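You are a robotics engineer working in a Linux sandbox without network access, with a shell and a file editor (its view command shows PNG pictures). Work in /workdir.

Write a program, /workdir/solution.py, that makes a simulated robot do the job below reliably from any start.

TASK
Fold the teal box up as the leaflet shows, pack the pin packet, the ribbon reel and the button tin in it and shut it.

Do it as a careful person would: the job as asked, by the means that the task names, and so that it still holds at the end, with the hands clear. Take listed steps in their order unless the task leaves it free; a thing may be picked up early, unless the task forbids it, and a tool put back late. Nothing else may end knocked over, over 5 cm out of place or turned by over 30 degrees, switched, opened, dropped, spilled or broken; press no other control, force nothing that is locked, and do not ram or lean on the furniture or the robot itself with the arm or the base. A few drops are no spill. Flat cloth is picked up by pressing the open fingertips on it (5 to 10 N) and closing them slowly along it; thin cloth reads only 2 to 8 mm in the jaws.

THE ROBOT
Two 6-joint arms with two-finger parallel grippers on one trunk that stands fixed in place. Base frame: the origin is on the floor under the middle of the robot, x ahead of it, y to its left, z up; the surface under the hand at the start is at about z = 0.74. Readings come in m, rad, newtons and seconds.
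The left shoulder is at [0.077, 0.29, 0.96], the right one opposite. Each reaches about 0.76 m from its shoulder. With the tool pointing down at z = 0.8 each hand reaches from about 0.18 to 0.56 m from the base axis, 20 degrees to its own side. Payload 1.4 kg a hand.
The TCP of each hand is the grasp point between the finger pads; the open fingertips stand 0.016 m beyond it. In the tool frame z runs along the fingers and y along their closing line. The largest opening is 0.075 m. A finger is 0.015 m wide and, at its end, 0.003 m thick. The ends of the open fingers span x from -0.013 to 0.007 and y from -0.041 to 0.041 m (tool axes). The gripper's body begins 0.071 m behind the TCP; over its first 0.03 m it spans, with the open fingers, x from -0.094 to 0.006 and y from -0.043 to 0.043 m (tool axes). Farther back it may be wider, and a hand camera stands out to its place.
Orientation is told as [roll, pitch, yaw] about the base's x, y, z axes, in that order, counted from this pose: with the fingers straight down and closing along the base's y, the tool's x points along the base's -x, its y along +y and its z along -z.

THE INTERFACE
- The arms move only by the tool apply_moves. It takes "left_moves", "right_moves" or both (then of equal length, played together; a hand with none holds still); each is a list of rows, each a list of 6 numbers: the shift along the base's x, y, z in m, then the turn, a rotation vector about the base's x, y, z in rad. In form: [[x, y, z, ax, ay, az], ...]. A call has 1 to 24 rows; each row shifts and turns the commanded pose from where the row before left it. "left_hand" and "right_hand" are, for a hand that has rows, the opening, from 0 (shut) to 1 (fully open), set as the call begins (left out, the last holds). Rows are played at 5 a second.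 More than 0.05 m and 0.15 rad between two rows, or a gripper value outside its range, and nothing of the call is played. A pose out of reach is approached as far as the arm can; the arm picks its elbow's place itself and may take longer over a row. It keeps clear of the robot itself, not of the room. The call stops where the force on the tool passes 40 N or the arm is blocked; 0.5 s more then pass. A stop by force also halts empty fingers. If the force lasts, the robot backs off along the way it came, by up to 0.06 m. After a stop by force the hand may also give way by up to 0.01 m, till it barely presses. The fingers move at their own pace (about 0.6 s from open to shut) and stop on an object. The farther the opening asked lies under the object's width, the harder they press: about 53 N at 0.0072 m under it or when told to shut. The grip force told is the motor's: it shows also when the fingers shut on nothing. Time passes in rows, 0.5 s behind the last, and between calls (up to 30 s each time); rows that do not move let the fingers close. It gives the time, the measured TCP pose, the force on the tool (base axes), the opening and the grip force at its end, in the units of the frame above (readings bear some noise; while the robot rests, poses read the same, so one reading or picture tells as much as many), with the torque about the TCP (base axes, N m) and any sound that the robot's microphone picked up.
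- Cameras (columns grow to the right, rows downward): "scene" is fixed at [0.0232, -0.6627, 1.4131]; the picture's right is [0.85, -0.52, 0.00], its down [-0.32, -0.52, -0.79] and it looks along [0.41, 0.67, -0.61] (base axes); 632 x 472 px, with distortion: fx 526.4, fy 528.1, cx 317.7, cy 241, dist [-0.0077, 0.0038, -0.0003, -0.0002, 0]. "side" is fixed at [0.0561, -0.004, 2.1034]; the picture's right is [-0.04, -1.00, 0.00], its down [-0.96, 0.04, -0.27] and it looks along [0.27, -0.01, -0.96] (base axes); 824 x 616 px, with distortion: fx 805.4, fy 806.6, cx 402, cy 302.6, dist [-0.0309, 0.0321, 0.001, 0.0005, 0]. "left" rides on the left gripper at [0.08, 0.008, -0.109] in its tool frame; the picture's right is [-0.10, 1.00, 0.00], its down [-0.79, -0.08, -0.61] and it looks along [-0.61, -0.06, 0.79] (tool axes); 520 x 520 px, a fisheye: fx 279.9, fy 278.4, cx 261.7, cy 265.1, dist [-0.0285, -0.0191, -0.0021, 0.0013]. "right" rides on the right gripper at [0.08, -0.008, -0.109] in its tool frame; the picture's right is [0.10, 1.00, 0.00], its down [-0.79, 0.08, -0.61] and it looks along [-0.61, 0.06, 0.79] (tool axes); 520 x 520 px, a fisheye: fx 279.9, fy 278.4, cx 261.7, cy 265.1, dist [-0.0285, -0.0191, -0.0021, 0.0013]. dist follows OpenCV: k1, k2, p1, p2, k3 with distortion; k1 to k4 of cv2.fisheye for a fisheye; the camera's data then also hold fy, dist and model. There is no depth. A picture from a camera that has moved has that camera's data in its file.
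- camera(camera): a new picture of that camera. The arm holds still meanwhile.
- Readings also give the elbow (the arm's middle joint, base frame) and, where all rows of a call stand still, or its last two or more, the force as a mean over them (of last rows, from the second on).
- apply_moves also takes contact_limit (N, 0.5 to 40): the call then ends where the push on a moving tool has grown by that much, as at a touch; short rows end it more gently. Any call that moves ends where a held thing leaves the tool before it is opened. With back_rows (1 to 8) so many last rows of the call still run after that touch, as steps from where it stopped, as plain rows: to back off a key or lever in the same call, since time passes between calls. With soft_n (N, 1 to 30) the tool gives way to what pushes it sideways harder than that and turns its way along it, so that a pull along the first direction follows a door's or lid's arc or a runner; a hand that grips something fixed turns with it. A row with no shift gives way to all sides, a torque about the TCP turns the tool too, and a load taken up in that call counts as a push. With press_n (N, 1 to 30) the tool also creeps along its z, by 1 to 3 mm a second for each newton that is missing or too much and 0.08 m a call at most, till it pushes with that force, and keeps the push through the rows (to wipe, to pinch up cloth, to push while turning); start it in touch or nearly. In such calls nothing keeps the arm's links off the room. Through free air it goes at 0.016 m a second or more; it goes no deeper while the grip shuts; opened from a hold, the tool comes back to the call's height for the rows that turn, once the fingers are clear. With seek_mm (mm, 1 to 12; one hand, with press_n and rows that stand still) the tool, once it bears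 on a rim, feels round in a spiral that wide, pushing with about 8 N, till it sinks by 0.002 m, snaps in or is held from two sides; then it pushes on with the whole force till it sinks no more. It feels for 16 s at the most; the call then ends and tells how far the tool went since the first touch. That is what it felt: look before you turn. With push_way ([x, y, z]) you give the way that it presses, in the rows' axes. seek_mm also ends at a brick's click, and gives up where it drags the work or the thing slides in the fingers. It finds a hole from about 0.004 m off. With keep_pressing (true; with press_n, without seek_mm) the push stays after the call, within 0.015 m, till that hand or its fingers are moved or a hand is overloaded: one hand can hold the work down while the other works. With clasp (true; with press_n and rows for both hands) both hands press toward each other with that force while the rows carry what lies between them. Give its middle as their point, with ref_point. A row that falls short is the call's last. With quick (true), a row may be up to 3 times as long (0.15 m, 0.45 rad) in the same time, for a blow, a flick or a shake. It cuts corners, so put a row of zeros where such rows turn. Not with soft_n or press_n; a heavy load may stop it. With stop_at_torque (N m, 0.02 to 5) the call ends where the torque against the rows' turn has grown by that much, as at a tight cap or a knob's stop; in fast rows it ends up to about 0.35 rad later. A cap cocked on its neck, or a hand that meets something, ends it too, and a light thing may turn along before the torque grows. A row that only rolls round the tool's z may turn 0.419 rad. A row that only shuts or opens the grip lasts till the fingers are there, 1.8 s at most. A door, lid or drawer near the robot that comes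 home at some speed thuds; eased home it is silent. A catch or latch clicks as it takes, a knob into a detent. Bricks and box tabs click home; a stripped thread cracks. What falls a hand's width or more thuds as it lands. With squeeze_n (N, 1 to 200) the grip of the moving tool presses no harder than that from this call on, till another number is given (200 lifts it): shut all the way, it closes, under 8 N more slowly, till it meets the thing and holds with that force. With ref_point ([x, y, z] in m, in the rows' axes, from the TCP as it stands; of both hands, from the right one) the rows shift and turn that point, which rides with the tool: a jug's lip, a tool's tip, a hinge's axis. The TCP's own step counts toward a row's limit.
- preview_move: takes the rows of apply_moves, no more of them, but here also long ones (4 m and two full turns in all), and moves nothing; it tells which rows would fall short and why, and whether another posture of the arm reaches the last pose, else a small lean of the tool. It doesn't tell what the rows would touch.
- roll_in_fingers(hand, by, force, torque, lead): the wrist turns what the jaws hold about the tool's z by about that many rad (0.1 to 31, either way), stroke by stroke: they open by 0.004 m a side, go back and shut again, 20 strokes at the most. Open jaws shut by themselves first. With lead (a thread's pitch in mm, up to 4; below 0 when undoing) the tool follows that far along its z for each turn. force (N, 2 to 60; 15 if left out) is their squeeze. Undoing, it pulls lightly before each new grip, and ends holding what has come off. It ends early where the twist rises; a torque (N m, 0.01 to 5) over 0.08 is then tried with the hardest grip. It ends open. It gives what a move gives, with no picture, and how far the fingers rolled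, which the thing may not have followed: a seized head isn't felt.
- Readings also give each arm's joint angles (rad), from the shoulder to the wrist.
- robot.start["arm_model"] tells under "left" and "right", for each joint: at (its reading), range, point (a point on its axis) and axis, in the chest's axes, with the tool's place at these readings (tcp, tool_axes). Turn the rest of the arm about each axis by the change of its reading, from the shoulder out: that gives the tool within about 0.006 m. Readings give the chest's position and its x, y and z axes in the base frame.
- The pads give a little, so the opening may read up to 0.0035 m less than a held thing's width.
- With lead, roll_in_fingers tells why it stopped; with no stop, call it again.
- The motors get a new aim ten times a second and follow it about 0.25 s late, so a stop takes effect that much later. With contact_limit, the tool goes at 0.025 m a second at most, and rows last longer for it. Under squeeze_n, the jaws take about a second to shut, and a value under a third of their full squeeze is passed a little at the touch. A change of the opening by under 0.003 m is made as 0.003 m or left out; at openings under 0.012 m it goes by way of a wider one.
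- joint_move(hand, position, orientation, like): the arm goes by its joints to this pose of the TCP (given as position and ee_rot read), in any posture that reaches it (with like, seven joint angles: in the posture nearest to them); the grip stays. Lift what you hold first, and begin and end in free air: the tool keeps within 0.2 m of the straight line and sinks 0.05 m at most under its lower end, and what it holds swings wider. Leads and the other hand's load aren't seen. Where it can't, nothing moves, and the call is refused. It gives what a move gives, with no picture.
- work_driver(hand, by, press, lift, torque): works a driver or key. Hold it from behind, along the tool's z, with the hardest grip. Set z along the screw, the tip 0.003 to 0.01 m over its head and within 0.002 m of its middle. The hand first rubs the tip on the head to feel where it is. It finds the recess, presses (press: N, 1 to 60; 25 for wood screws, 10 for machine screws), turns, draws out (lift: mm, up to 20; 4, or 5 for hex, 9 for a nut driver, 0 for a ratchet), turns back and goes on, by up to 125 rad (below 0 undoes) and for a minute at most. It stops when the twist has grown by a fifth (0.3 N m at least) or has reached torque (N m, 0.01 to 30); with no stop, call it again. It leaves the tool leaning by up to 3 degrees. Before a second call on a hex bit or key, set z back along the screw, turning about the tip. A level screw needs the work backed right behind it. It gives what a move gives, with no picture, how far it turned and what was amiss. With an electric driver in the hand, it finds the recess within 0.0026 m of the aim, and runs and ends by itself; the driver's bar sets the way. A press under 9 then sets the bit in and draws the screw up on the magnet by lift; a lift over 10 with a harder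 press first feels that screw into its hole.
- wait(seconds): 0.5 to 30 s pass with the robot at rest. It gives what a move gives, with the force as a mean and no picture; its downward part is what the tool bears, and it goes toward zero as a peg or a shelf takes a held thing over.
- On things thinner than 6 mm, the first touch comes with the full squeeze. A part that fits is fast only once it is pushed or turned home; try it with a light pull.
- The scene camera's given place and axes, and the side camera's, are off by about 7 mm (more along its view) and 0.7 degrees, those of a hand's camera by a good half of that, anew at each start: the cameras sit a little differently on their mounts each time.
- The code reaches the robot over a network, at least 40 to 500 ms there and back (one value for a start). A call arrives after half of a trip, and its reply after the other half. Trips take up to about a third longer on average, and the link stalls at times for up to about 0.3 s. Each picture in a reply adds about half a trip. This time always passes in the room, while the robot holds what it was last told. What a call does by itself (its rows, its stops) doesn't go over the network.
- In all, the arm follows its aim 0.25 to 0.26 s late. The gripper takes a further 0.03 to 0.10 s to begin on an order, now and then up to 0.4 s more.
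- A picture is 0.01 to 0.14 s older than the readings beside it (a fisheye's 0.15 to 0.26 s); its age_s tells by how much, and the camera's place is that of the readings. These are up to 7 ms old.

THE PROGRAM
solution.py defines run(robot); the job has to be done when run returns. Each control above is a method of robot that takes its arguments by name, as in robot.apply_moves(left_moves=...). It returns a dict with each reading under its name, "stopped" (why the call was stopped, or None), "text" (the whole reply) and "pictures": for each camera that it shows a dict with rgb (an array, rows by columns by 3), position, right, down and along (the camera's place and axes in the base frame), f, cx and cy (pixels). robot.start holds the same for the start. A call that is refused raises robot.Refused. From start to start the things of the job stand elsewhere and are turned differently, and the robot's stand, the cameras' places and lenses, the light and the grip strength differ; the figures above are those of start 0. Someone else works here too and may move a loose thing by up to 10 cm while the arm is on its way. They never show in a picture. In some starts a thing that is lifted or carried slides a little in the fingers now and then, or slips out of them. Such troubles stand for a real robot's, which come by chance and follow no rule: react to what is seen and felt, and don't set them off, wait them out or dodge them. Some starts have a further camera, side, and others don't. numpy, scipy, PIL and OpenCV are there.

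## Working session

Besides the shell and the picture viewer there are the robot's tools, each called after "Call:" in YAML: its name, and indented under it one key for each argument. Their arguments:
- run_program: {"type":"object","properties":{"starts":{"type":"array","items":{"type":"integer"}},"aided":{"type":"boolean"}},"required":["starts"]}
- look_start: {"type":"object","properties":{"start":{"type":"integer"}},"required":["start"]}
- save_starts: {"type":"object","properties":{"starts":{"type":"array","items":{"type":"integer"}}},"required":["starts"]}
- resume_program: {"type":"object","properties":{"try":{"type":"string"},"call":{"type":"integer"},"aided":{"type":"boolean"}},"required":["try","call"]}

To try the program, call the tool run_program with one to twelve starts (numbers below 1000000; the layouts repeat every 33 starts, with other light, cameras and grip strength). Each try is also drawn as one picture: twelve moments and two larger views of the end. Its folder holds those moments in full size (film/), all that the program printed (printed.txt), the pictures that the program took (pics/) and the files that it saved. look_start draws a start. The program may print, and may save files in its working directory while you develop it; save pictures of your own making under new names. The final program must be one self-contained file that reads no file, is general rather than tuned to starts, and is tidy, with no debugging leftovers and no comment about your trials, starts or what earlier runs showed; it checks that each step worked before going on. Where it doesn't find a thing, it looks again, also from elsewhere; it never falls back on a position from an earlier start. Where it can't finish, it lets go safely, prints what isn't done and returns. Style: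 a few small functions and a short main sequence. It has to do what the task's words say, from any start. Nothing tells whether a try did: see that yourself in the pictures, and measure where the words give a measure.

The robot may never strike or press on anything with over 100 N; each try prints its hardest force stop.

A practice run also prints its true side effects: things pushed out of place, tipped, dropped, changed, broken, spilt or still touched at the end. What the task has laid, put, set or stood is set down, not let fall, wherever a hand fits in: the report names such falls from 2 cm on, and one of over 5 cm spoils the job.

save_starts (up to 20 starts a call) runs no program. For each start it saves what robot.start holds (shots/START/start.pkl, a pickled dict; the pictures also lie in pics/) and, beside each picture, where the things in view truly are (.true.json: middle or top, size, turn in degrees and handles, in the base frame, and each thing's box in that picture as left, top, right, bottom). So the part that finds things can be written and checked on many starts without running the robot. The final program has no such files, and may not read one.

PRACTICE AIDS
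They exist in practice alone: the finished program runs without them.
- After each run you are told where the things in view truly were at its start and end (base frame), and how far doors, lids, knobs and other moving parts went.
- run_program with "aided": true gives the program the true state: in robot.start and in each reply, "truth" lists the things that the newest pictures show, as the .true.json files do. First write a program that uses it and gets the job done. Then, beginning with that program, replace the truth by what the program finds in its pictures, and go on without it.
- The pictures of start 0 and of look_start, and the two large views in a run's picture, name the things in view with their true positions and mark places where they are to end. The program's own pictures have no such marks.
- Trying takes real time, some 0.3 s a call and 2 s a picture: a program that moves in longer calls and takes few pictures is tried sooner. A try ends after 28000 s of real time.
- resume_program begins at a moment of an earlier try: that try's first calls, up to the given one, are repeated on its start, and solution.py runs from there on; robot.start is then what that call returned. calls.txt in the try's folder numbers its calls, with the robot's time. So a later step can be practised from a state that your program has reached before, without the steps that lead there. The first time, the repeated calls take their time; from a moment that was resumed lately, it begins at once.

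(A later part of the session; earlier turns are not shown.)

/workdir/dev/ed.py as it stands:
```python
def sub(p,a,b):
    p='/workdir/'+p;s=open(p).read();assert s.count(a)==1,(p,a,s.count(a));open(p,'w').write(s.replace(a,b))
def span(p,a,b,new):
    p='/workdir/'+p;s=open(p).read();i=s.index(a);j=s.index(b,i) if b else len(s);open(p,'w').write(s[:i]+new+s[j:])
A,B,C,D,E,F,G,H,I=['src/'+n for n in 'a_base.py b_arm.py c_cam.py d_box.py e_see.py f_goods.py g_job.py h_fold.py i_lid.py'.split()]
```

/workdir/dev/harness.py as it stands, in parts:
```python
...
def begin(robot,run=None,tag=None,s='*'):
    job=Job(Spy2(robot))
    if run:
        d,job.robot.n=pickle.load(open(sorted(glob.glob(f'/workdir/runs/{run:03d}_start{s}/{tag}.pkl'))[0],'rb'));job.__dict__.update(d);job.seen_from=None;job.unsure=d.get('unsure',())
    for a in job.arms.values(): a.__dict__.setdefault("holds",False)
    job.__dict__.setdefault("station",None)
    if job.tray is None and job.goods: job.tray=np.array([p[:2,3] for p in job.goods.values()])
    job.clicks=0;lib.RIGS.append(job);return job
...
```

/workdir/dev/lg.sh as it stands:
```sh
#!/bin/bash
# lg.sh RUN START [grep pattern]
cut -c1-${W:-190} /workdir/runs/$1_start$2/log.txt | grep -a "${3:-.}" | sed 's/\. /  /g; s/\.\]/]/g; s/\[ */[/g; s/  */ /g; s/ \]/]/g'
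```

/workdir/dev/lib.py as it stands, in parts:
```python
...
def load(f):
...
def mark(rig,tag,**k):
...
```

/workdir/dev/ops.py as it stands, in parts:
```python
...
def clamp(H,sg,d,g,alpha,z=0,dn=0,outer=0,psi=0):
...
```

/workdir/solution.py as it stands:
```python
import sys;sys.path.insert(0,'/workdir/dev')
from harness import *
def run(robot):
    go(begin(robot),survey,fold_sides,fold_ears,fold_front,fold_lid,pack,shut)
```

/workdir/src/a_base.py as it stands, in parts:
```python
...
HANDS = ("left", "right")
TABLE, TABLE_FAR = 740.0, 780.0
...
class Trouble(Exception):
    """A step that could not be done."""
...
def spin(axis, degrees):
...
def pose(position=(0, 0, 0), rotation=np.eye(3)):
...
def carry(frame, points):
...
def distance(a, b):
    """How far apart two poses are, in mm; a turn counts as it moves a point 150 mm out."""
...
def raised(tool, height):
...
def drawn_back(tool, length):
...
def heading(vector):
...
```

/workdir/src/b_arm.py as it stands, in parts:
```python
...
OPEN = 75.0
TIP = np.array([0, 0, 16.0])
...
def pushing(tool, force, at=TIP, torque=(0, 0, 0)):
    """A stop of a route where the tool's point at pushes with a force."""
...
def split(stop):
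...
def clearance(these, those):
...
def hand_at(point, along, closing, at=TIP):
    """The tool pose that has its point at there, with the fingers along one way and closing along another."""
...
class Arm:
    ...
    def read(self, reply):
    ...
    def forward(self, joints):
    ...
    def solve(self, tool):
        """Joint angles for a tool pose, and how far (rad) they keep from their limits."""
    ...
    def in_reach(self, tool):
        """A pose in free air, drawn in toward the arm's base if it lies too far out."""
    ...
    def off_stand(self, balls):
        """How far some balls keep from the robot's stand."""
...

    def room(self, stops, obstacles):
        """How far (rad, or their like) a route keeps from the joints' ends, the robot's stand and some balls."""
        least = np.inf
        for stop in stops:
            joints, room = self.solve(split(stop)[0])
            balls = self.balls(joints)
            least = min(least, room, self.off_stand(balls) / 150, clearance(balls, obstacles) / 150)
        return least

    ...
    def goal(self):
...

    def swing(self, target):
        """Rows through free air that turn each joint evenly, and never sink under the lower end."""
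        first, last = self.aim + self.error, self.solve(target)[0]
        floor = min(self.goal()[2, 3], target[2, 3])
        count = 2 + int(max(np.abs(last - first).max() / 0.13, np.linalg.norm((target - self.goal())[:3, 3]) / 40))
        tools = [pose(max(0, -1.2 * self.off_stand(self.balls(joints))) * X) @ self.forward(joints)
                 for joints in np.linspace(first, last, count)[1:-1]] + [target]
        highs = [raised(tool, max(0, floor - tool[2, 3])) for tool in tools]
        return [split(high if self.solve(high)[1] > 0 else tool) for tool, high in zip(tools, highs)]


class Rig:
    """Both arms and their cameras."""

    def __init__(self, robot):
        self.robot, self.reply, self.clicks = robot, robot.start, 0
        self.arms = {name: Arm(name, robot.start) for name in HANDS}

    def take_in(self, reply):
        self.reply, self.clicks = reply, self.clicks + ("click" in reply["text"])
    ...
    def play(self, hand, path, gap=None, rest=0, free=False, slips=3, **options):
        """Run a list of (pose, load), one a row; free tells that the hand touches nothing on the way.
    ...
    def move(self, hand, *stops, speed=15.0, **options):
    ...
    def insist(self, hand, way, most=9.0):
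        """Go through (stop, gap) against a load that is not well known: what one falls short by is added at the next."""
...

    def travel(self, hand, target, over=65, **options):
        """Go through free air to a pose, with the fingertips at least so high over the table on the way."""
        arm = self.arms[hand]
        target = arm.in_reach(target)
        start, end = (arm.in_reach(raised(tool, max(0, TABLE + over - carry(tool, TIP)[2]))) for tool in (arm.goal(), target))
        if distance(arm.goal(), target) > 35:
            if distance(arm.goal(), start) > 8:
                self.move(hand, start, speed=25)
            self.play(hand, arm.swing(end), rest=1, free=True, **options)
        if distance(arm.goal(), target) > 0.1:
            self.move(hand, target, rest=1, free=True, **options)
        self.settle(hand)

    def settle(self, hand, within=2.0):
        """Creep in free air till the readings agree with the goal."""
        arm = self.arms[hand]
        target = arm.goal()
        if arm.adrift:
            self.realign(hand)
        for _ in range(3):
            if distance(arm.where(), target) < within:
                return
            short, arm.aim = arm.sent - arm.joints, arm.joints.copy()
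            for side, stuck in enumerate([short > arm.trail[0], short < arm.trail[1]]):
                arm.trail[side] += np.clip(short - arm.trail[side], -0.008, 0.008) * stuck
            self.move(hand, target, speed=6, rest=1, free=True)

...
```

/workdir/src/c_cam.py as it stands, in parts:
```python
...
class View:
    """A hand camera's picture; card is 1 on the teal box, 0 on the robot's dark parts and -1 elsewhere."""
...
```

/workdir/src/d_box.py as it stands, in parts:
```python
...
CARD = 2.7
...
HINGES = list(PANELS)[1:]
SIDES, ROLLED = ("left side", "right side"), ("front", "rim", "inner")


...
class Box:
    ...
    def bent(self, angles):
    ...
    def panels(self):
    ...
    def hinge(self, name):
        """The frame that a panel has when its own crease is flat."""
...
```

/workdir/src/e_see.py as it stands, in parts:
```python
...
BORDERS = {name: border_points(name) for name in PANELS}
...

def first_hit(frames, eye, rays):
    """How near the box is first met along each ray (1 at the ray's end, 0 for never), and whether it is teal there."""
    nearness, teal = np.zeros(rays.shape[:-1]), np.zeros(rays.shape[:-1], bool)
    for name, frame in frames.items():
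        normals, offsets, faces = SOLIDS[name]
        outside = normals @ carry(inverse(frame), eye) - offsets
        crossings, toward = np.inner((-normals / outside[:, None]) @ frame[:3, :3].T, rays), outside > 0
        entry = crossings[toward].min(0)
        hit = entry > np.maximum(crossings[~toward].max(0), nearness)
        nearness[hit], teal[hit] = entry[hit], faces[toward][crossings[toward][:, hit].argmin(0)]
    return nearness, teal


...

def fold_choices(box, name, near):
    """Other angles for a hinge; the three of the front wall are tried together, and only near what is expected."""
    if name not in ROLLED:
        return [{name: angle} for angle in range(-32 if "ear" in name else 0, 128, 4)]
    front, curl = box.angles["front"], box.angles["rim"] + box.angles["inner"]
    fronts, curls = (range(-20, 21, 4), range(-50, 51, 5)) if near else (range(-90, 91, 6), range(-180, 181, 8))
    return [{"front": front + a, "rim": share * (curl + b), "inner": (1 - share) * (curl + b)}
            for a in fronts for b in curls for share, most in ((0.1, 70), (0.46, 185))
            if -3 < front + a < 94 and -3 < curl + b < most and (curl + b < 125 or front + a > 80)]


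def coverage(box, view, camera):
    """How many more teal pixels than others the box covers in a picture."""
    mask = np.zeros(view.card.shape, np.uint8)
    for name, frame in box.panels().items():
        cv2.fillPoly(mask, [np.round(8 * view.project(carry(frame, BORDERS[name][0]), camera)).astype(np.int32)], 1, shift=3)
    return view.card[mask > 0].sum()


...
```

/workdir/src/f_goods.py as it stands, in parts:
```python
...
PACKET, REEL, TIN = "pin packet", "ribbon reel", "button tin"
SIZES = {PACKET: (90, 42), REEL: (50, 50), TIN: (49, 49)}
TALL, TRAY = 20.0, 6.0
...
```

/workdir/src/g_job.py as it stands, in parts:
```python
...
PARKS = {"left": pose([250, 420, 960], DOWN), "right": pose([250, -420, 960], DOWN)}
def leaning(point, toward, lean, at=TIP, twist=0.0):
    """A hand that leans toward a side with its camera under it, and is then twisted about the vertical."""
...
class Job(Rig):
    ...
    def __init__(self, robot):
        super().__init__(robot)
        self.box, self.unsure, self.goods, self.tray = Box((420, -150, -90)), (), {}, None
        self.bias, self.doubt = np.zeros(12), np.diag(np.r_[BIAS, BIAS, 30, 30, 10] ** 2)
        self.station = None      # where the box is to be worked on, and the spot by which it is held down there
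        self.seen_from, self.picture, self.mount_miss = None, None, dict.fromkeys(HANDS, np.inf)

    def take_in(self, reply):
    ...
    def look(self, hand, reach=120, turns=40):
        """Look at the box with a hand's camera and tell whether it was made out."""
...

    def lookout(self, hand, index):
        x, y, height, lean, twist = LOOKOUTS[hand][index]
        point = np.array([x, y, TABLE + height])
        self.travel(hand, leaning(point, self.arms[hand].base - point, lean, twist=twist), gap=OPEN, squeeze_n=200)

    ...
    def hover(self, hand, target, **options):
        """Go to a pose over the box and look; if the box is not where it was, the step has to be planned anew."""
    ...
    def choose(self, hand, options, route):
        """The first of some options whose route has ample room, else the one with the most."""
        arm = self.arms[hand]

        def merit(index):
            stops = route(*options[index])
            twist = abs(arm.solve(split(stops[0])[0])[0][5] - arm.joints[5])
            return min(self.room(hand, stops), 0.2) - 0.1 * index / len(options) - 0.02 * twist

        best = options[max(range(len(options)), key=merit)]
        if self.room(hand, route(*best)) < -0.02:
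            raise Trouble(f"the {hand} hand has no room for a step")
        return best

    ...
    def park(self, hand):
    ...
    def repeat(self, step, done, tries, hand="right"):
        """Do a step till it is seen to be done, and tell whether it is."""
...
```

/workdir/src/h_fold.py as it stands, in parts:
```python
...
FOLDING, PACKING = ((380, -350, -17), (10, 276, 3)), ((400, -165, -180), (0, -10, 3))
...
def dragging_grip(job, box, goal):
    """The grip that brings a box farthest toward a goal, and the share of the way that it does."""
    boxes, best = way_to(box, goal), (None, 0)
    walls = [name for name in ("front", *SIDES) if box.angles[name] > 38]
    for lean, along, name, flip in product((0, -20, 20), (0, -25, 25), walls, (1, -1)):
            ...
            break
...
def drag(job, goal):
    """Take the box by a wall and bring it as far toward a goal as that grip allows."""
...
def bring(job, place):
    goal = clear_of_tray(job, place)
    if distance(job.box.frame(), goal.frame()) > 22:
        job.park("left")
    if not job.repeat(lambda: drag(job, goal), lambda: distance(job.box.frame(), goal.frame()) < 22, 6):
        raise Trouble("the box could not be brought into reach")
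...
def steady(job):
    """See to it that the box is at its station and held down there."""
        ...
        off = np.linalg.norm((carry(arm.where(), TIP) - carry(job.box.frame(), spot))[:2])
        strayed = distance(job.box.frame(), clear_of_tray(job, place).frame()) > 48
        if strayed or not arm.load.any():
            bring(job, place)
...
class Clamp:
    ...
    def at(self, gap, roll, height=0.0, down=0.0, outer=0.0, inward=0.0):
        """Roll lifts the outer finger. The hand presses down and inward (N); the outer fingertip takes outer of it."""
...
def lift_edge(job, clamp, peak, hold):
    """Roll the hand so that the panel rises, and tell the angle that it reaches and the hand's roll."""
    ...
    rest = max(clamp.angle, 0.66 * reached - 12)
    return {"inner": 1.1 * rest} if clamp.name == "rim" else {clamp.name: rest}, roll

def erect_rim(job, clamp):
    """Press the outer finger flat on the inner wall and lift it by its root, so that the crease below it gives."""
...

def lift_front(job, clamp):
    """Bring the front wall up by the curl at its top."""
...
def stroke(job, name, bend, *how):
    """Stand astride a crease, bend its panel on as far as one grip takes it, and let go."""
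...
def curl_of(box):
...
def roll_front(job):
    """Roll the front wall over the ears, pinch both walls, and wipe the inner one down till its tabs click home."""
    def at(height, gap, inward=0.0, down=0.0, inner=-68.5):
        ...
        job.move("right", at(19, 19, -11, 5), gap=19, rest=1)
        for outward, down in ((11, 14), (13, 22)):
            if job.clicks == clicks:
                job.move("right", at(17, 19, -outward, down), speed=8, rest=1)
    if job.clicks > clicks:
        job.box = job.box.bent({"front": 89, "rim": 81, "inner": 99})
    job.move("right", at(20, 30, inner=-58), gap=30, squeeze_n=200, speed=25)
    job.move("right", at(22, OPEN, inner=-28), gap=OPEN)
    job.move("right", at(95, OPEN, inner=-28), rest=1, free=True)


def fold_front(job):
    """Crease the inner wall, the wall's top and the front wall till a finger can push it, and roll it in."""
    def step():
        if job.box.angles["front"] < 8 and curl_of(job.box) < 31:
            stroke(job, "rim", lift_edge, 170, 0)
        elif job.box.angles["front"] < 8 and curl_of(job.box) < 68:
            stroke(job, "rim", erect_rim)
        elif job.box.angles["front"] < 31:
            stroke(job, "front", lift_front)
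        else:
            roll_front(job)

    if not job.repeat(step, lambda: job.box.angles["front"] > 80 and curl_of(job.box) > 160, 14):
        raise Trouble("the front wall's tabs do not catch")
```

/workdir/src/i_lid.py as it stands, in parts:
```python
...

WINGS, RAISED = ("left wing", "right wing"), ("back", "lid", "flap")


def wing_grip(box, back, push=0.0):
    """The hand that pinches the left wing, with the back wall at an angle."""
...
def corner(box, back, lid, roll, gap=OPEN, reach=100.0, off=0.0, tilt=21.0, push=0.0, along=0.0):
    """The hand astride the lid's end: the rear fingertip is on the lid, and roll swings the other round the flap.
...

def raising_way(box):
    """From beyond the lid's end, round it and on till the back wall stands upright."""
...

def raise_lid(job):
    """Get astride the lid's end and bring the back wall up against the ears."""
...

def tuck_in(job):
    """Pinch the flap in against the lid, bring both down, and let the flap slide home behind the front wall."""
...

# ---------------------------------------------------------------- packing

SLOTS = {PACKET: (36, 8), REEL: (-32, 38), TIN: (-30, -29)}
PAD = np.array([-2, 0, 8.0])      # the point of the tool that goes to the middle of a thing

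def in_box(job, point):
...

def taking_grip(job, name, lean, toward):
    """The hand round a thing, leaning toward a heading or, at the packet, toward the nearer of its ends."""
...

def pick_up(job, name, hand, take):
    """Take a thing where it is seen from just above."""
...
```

```bash
cd /workdir/dev; python3 - <<'E'
from ed import *
# --- perception
sub(D,'''SIDES, ROLLED = ("left side", "right side"), ("front", "rim", "inner")
''','''SIDES, WINGS = ("left side", "right side"), ("left wing", "right wing")
ROLLED, RAISED = ("front", "rim", "inner"), ("back", "lid", "flap")
LOCKED, SHUT = dict(zip(ROLLED, (89.4, 80.5, 98.5))), dict(zip(RAISED, (88, 92, 87)))
''')
sub(I,'''WINGS, RAISED = ("left wing", "right wing"), ("back", "lid", "flap")


''','')
span(E,'def fold_choices(','def coverage(','''def fold_choices(box, name, near):
    """Other angles for a hinge. Back wall and lid are tried together, and so are the front wall's three creases."""
    if name == "back":
        return [SHUT] + [{"back": back, "lid": lid, "flap": min(box.angles["flap"], 75)}
                         for back in range(0, 93, 4) for lid in range(0, 97, 6) if lid < 8 or back > 25]
    if name not in ROLLED:
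        return [{name: angle} for angle in range(-32 if "ear" in name else 0, 128, 4)]
    front, curl = box.angles["front"], box.angles["rim"] + box.angles["inner"]
    fronts, curls = (range(-20, 21, 4), range(-50, 51, 5)) if near else (range(-90, 91, 6), range(-180, 181, 8))
    return [LOCKED] + [{"front": front + a, "rim": share * (curl + b), "inner": (1 - share) * (curl + b)}
                       for a in fronts for b in curls for share, most in ((0.1, 70), (0.46, 125))
                       if -3 < front + a < 72 and -3 < curl + b < most]


''')
sub(E,'''def first_hit(''','''def skin_points(box):
    """Points all over the box, as balls of no size."""
    rings = [carry(frame, BORDERS[name][0][::2] * share + BORDERS[name][0].mean(0) * (1 - share))
             for name, frame in box.panels().items() for share in (1, 0.65, 0.3)]
    return np.pad(np.concatenate(rings), ((0, 0), (0, 1)))


def first_hit(''')
# --- travel that keeps off the box
span(B,'    def swing(self, target):','class Rig:','''    def swing(self, start, target):
        """Poses through free air that turn each joint evenly, keep off the stand and never sink under the lower end."""
        first, last = self.solve(start)[0], self.solve(target)[0]
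        floor = min(start[2, 3], target[2, 3])
        count = 2 + int(max(np.abs(last - first).max() / 0.13, np.linalg.norm((target - start)[:3, 3]) / 40))
        tools = [pose(max(0, -1.2 * self.off_stand(self.balls(joints))) * X) @ self.forward(joints)
                 for joints in np.linspace(first, last, count)[1:-1]] + [target]
        highs = [raised(tool, max(0, floor - tool[2, 3])) for tool in tools]
        return [high if self.solve(high)[1] > 0 else tool for tool, high in zip(tools, highs)]

    def flight(self, target, over, obstacles):
        """Poses from over the hand to over a target, with the fingertips so high at least, and clear of some balls."""
        def room(tool):
            return clearance(self.balls(self.solve(tool)[0]), obstacles)

        needed, options = min(16, room(self.goal()), room(target)) - 1, []
        for height in TABLE + over + np.arange(0, 130, 30):
            start, end = (self.in_reach(raised(tool, max(0, height - carry(tool, TIP)[2]))) for tool in (self.goal(), target))
            tools = [start] + self.swing(start, end)
            if not options or min(self.solve(tool)[1] for tool in tools) > 0:
                options.append((min(needed, *map(room, tools)), tools))
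        return max(options, key=lambda option: option[0])[1]


''')
span(B,'    def travel(self','    def settle(','''    def obstacles(self):
        raise NotImplementedError

    def travel(self, hand, target, over=65, **options):
        """Go through free air to a pose, with the fingertips at least so high over the table on the way."""
        arm = self.arms[hand]
        target = arm.in_reach(target)
        if distance(arm.goal(), target) > 35:
            start, *tools = arm.flight(target, over, self.obstacles())
            if distance(arm.goal(), start) > 8:
                self.move(hand, start, speed=25)
            self.play(hand, [split(tool) for tool in tools], rest=1, free=True, **options)
        if distance(arm.goal(), target) > 0.1:
            self.move(hand, target, rest=1, free=True, **options)
        self.settle(hand)

''')
# travel belongs to Job, which knows the box
s=open('/workdir/'+B).read();i=s.index('    def obstacles(self)');j=s.index('    def settle(');t=s[i:j];open('/workdir/'+B,'w').write(s[:i]+s[j:])
t=t[t.index('    def travel'):].replace('self.obstacles()','skin_points(self.box)')
sub(G,'    def lookout(self',t+'    def lookout(self')
sub(G,'''        self.station = None      # where the box is to be worked on, and the spot by which it is held down there
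''','''        self.station = None      # where the box is to be worked on, and the spot by which it is held down there
        self.cramped = False     # whether a hand has found no room since the box was last put there
''')
sub(G,'''            raise Trouble(f"the {hand} hand has no room for a step")''','''            self.cramped = True
            raise Trouble(f"the {hand} hand has no room for a step")''')
sub(H,'''.frame()) > 48
        if strayed''','''.frame()) > (18 if job.cramped else 48)
        job.cramped = False
        if strayed''')
sub(H,'''    if distance(job.box.frame(), goal.frame()) > 22:
        job.park("left")
    if not job.repeat(lambda: drag(job, goal), lambda: distance(job.box.frame(), goal.frame()) < 22, 6):''','''    if distance(job.box.frame(), goal.frame()) > 18:
        job.park("left")
    if not job.repeat(lambda: drag(job, goal), lambda: distance(job.box.frame(), goal.frame()) < 18, 6):''')
sub(H,'''if box.angles[name] > 38]''','''if box.angles[name] > (38 if name in SIDES else 80)]''')
# --- front
sub(H,'''def lift_front(job, clamp):''','''def crease_rim(job, clamp):
    return lift_edge(job, clamp, 170, 0) if clamp.angle < 25 else erect_rim(job, clamp)


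def lift_front(job, clamp):''')
sub(H,'''    return {"inner": 1.1 * rest} if''','''    return {"inner": 1.1 * rest} if''')
span(H,'''        for outward, down in ((11, 14)''',None,'''        if job.clicks == clicks:
            job.move("right", at(17, 19, -11, 14), speed=8, rest=1)
    if job.arms["right"].gap < 22:
        job.box = job.box.bent(LOCKED)
    job.move("right", at(20, 30, inner=-58), gap=30, squeeze_n=200, speed=25)
    job.move("right", at(22, OPEN, inner=-28), gap=OPEN)
    job.move("right", at(95, OPEN, inner=-28), rest=1, free=True)


def press_home(job, force):
    """Press on the top of the rolled wall, over its tabs."""
    def tool(flip):
        return job.box.frame() @ hand_at(np.array([0, -71, 47.0]), -Z, X * flip)

    steady(job)
    flip, = job.choose("right", [(1,), (-1,)], lambda flip: [tool(flip), raised(tool(flip), 45)])
    job.hover("right", raised(tool(flip), 45), gap=OPEN)
    job.move("right", raised(tool(flip), 10), rest=1, free=True)
    job.settle("right")
    job.move("right", tool(flip), pushing(tool(flip), -force * Z), speed=9, rest=3)
    job.move("right", tool(flip), raised(tool(flip), 45), rest=1)


def fold_front(job):
    """Crease the inner wall, the wall's top and the front wall till a finger can push it, and roll it in."""
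    def step():
        if job.box.angles["front"] < 8 and curl_of(job.box) < 68:
            stroke(job, "rim", crease_rim)
        elif job.box.angles["front"] < 31:
            stroke(job, "front", lift_front)
        else:
            roll_front(job)

    if not job.repeat(step, lambda: job.box.angles["front"] > 80, 14):
        raise Trouble("the front wall does not stay rolled in")
    for force in (18, 26, 30):
        job.repeat(lambda: press_home(job, force), lambda: job.clicks, 1)
    if job.box.angles["front"] < 80:
        raise Trouble("the front wall's tabs do not catch")
''')
# --- lid
span(I,'def raising_way(box):','def raise_lid(','''def upright(box):
    """The angles of back wall and lid to which a push on the lid brings them; a lid once creased gives way itself."""
    back, lid = box.angles["back"], box.angles["lid"]
    return (91, max(14, lid)) if lid < 25 else (min(back + 6, 90), lid + 4)


def raising_way(box):
    """From beyond the lid's end, round it and on till the back wall is up."""
    back, lid = box.angles["back"], box.angles["lid"]
    roll = np.clip(128 - back - lid, 32, 104)
    entry = corner(box, back, lid, roll, reach=112, off=18, tilt=24)[0]
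    marks = [mark for mark in [(45, 4, 85, OPEN, 108), (65, 5, 68, OPEN, 104), (90, 6, 42, OPEN, 102)]
             if mark[2] < roll - 6 and lid < 25]
    return ([drawn_back(entry, 55), entry] + [corner(box, *mark, push=1.5) for mark in marks]
            + [corner(box, *upright(box), 30, push=2 if lid < 25 else 0.5, along=1.5)])


''')
span(I,'def tuck_in(job):','# ---------------------------------------------------------------- packing','''def pinch_flap(job):
    """Fold the flap in against the lid, and tell the angles of back wall and lid at which it is held."""
    raise_lid(job)
    back, lid = upright(job.box)
    job.box = job.box.bent({"back": back, "lid": lid})
    job.look("right")
    job.unsure, firm = RAISED, 1 if lid < 29 else 0.15
    for roll, gap, push, along in ((30, 56, 2, 2), (32, 48, 2, 6), (36, 41, 3, 9), (36, 36, 4.5, 9), (36, 36, 3, 4)):
        job.move("right", corner(job.box, back, lid, roll, max(gap, 39), push=firm * push, along=firm * along), gap=gap, speed=10)
    job.box = job.box.bent({"flap": 123})
    return back, lid


def tuck_in(job):
    """Bring the lid down with its flap pinched in, let the flap out against the front wall, and press it home."""
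    job.station = (PACKING[0], (3, -22, CARD + TALL)) if job.box.angles["lid"] < 25 else None
    back, lid = pinch_flap(job)
    job.park("left")
    job.move("right", *[corner(job.box, 90 + share * (back - 90), 79 + share * (lid - 79), 36, 39,
                               tilt=21 * share, push=2.5, along=3 * share) for share in (0.8, 0.6, 0.4, 0.2, 0)],
             speed=14, rest=1)
    job.insist("right", [(corner(job.box, 90, angle, roll, gap, tilt=0, push=2.5), gap)
                         for angle, roll, gap in ((79, 34, 39), (79, 24, 44), (80, 13, 51), (82, 3, 60))], most=3)
    home = [corner(job.box, 90, 90, -6, 60, tilt=0, push=push) for push in (8, 18, 0)]
    job.move("right", *home[:2], speed=8, rest=3)
    job.box = job.box.bent(SHUT)
    job.move("right", home[2], raised(home[2][0], 160), gap=OPEN, speed=20, rest=1)
    job.lookout("right", 0)


def shut(job):
    if not job.repeat(lambda: tuck_in(job), lambda: job.box.angles["back"] + job.box.angles["lid"] > 172, 4):
        raise Trouble("the lid does not stay shut")


''')
span(I,'def taking_grip(','def pick_up(','''def grip_round(middle, lean, toward, short):
    """The hand round a thing, leaning toward a heading, and so far short of the thing's middle."""
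    way = spin(Z, toward) @ X
    return leaning(middle + 2 * Z + short * way, way, lean, PAD)


def taking_grip(job, name, lean, toward, short):
    if name == PACKET:
        toward += (heading(job.goods[name][:3, 0]) - toward + 90) % 180 - 90
    return grip_round(job.goods[name][:3, 3], lean, toward, short)


def setting_grip(job, name, lean, toward, short):
    return grip_round(carry(job.box.frame(), np.r_[SLOTS[name], CARD + TALL / 2]), lean, toward + job.box.place[2], short)


def plan_carry(job, name):
    """The hand that has the most room both at a thing and at its slot, and how it stands at each."""
    others = [np.r_[place[:3, 3], 12] for other, place in job.goods.items() if other != name]
    obstacles = np.r_[others, skin_points(job.box)]
    parked = {hand: job.arms[other].balls(job.arms[other].solve(PARKS[other])[0]) for hand, other in (HANDS, HANDS[::-1])}

    def ease(arm, grip):
        balls = arm.balls(arm.solve(grip)[0])
        clear = min(clearance(balls, obstacles), (balls[:, 2] - balls[:, 3]).min() - TABLE + 6)
        room = arm.room([grip, raised(grip, 70)], parked[arm.name])
        return min(room if room > 0 else 10 * room, (clear + 4) / 60, 0.16)

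    plans, leans = [], (0, 7, 14, 21, 28, 35, 42, 47, 51, 53)
    for short in (0, SIZES[name][0] / 3 - 9):
        for hand, arm in job.arms.items():
            ways = heading(arm.base - job.goods[name][:3, 3]) + np.array([0, -25, 25, -50, 50, -80, 80, 180])
            if name != PACKET and in_box(job, job.goods[name][:3, 3]):
                ways = job.box.place[2] + np.array([-90, 90])
            takes = {take: ease(arm, taking_grip(job, name, *take)) for take in product(leans, ways, [short])}
            puts = {put: ease(arm, setting_grip(job, name, *put)) for put in product(leans, SETTING_WAYS[name], [short])}
            plans += [(min(takes[take], puts[put]) - 0.001 * take[0] - 0.005 * abs(take[0] - put[0])
                       - 0.0004 * abs(abs(put[1]) - 90) - 0.03 * bool(short), hand, take, put)
                      for take in takes for put in puts if abs(take[0] - put[0]) < 25]
        if max(plans)[0] > 0.03:
            break
    merit, *plan = max(plans)
    if merit < -0.3:
        raise Trouble(f"the {name} is out of reach")
    return plan


''')
sub(I,'''PAD = np''','''SETTING_WAYS = {PACKET: (-90, 90), REEL: (-90, -70, -110, 90, 45, 20), TIN: (-90, -70, -110, 90, 70)}
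PAD = np''')
sub('dev/harness.py','job.__dict__.setdefault("station",None)','job.__dict__.setdefault("station",None);job.__dict__.setdefault("cramped",False)')
E
python3 reg.py '078*' unsure 2>&1 | cut -c1-120
```

```text
165 looks
078_start1/731 score 0.01
078_start1/737 score 0.13
078_start1/749 score 0.13
078_start17/211 s0.85 In18/27
078_start17/224 s0.84 In28/41 F6/0
078_start25/124 s0.81 LF0/-12
078_start25/227 s0.89 In28/36
078_start9/158 s0.77 LB0/-11 LF0/-11
078_start9/327 s0.86 LF95/90
078_start9/350 s0.87 LF95/90
078_start9/371 s0.86 LF95/90
078_start9/393 s0.87 LF95/90
078_start9/415 s0.88 LF95/90
078_start9/437 s0.89 LF95/90
```

```bash
cd /workdir/dev; cat ov.py | head -30; sed -n '728,732p' ../runs/078_start1/calls.txt; grep -c camera ../runs/078_start1/calls.txt; ls ../runs/078_start1/pics/*.png | wc -l; ls ../runs/078_start1/look*.pkl | wc -l; df -h /workdir | tail -1
```

```text
"ov.py RUN START n n n... : overlays of looks"
from lib import *
import sys
d=f'/workdir/runs/{int(sys.argv[1]):03d}_start{sys.argv[2]}/';ims=[]
def pic(d,n):
    L=pickle.load(open(d+f'look{n}.pkl','rb'));hand=L[0]
    fs=sorted(glob.glob(d+'look*.pkl'),key=lambda f:int(re.findall(r'look(\d+)',f)[0]));ps=sorted([p for p in glob.glob(d+'pics/*.png') if not p.split('/')[-1].startswith('000') and ('left' in p or 'right' in p)],key=lambda p:int(p.split('/')[-1].split('_')[0]))
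    ps=ps[len(ps)-len(fs):] if "resumed" in os.environ or int(re.findall(r"look(\d+)",fs[0])[0])>60 else ps
    return L,View(load(ps[fs.index(d+f'look{n}.pkl')]))
if __name__=='__main__':
    for n in sys.argv[3:]:
        (hand,before,q,mount,err,box,pl,an),v=pic(d,n);a=Arm(hand,start(int(sys.argv[2])%33))
        K=int(os.environ.get('K',2));im=overlay(box,v,a.forward(q+err)@mount,K)[:400*K];cv2.putText(im,n,(5,25),0,.8,(255,255,255),2);ims.append(im)
    while len(ims)%2 and len(ims)>1: ims.append(0*ims[0])
    cv2.imwrite('/workdir/view/o.png',np.vstack([np.hstack(ims[i:i+2]) for i in range(0,len(ims),2)]))
728 1482.1 s camera
729 1484.3 s apply_moves
730 1489.9 s apply_moves
731 1490.1 s camera
732 1493.8 s apply_moves
83
87
80
/dev/vda        252G  3.0G   79G   4% /
```

```bash
cd /workdir/dev; python3 - <<'E'
from ed import *
span('dev/ov.py','    fs=sorted','if __name__','''    ps=sorted([p for p in glob.glob(d+'pics/*.png') if not p.split('/')[-1].startswith('000') and ('left' in p or 'right' in p)],key=lambda p:int(p.split('/')[-1].split('_')[0]))
    last=max(int(re.findall(r'look(\\d+)',f)[0]) for f in glob.glob(d+'look*.pkl'))
    cams=[int(l.split()[0]) for l in open(d+'calls.txt') if l.strip().endswith('camera')]
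    return L,View(load(ps[len(ps)-len(cams)+cams.index(int(n))]))
''')
E
python3 reg.py '078_start1' lid 2>&1 | cut -c1-120; python3 reg.py '077*' unsure; python3 dry2.py 1 7 15 21 25 30 | sed -e 's/ F89 Rim8.*RW96//' -e 's/_ears:[^ ]* front:[^ ]* //' | paste - - | cut -c1-240
```

```text
7 looks
078_start1/737 s0.80 Fl100/123
078_start1/749 score 0.23
6 looks
077_start20/261 s0.78 F6/0
1 t929	    sides:-0.10/154/17 d_lid:0.28/52/17 l28>28/-90 l47>47/-90 r21>21/90 pack:0.13/143/11 shut:0.15/50/37
7 t901	    sides:0.19/154/17 d_lid:0.28/52/17 l28>28/-90 l47>47/-90 l35>35/-90 pack:0.12/142/11 shut:0.15/50/37
15 t921	    sides:0.12/129/17 d_lid:0.26/49/17 r0>0/90 r0>0/-90 pack:0.02/203/17 shut:0.15/50/37
21 t915	    sides:0.13/124/17 d_lid:0.27/52/17 r14>14/90 r28>28/-70 l35>35/-70 pack:0.06/168/17 shut:0.15/50/37
25 t909	    sides:0.06/154/17 d_lid:0.28/52/17 r53>42/90 l53>47/-90 l47>35/-90 pack:0.04/168/0 shut:0.15/50/37
30 t931	    sides:0.06/154/17 d_lid:0.28/52/17 l42>42/-90 l47>47/-90 l28>28/-90 pack:0.06/161/11 shut:0.15/50/37
```

```bash
cd /workdir/dev; V=1 python3 dry2.py 1 >/dev/null; grep -B2 -A2 -E "LOW right \[ *-" /tmp/log.txt | cut -c1-110 | head -24; dev=1; W=120 ./lg.sh 078 1 ' m5[0-8] '
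```

```text
  m32 stroke r tip[101.   0.  61.] off[-0. -0.  0.] g75 f[0. 0. 0.] - 
LOW right [  0.  413.5 131.7] [ 70.  24. 223.  60.   2. -17.]
LOW right [ -0.8 418.3 132.1] [ 66.  25. 220.  60.   2.  -7.]
LOW right [ -2.9 420.8 132.7] [ 64.  26. 219.  60.   2.   5.]
LOW right [ -6.1 424.6 133.2] [ 62.  26. 219.  60.   2.  18.]
LOW right [ -8.5 429.5 133.1] [ 61.  25. 220.  59.   2.  31.]
LOW right [ -9.8 435.4 132.5] [ 60.  25. 221.  58.   2.  44.]
LOW right [-10.  441.  132.1] [ 58.  24. 222.  57.   2.  57.]
LOW right [ -9.3 444.1 131.7] [ 57.  23. 223.  56.   2.  70.]
LOW right [ -7.5 445.4 131.4] [ 56.  22. 224.  55.   3.  83.]
LOW right [ -4.5 441.6 131.2] [ 55.  21. 225.  54.   3.  96.]
LOW right [ -1.8 429.4 131. ] [ 55.  19. 228.  53.   3. 110.]
LOW right [ -0.3 418.8 130.9] [ 55.  15. 232.  52.   3. 125.]
  m35 drag r tip[85. -0. 23.] off[ 0. -0. -0.] g45 f[0. 0. 0.] - 
[36] click
 m51 drag r tip[88 0 22] off[3 0 -1] g45 f[-0 -1 1] [383 -97 -163] RS58
 m52 drag r tip[75 -1 26] off[-10 -1 3] g2 f[-1 -0 2] [395 -93 -163] RS78
 m54 drag r tip[13 292 28] off[2 2 5] g2 f[-0 1 5] [377 -346 -20] RS80
 m55 drag r tip[84 -4 29] off[0 0 0] g45 f[-1 -0 -0] [377 -346 -20] RS58
 m56 let_go r tip[84 -4 29] off[0 -0 0] g75 f[0 -0 0] [377 -346 -20] RS58
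 m57 let_go r tip[91 -3 41] off[3 0 -13] g75 f[-1 1 -1] [377 -346 -20] RS58
 m58 let_go r tip[91 -2 83] off[3 1 -16] g75 f[-1 -0 0] [377 -346 -20] RS58
```

```bash
cd /workdir/dev; python3 - <<'E'
from lib import *
np.set_printoptions(precision=3)
for n in (50,59):
    L=pickle.load(open(f'/workdir/runs/078_start1/look{n}.pkl','rb'));print(L[2],L[4])
m=start(1)['arm_model']['right']
print([(j['range']) for j in (m['joints'] if 'joints' in m else m)] if 1 else 0)
E
```

```text
[0.517 0.11  2.375 0.494 0.026 1.813] [ 0.008 -0.007 -0.    -0.002  0.017 -0.04 ]
[-0.106  0.86   1.194  1.264 -0.04  -1.305] [ 0.006 -0.002 -0.001 -0.014  0.009 -0.039]Traceback (most recent call last):
  File "<stdin>", line 6, in <module>
TypeError: string indices must be integers, not 'str'
```

```bash
cd /workdir/dev; python3 - <<'E'
from ed import *
sub(B,'''        tools = [pose(max(0, -1.2 * self.off_stand(self.balls(joints))) * X) @ self.forward(joints)
                 for joints in np.linspace(first, last, count)[1:-1]] + [target]
''','''        tools = [self.kept_off(self.forward(joints)) for joints in np.linspace(first, last, count)[1:-1]] + [target]
''')
sub(B,'''    def room(self, stops, obstacles):''','''    def kept_off(self, tool):
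        """A pose in free air, pushed ahead if it lies too near the stand."""
        aheads = (pose(length * X) @ tool for length in range(0, 70, 7))
        return next((ahead for ahead in aheads if self.off_stand(self.balls(self.solve(ahead)[0])) > 0), tool)

    def room(self, stops, obstacles):''')
E
python3 dry2.py 1 32 | sed -e 's/ F89 Rim8.*RW96//' -e 's/_ears:[^ ]* front:[^ ]* //' | paste - - | cut -c1-240
```

```text
1 t929	    sides:0.00/154/17 d_lid:0.28/52/17 l28>28/-90 l47>47/-90 r21>21/90 pack:0.13/143/11 shut:0.15/50/37
32 t929	    sides:0.00/154/17 d_lid:0.28/52/17 l28>28/-90 l47>47/-90 r21>21/90 pack:0.18/143/11 shut:0.15/50/37
```

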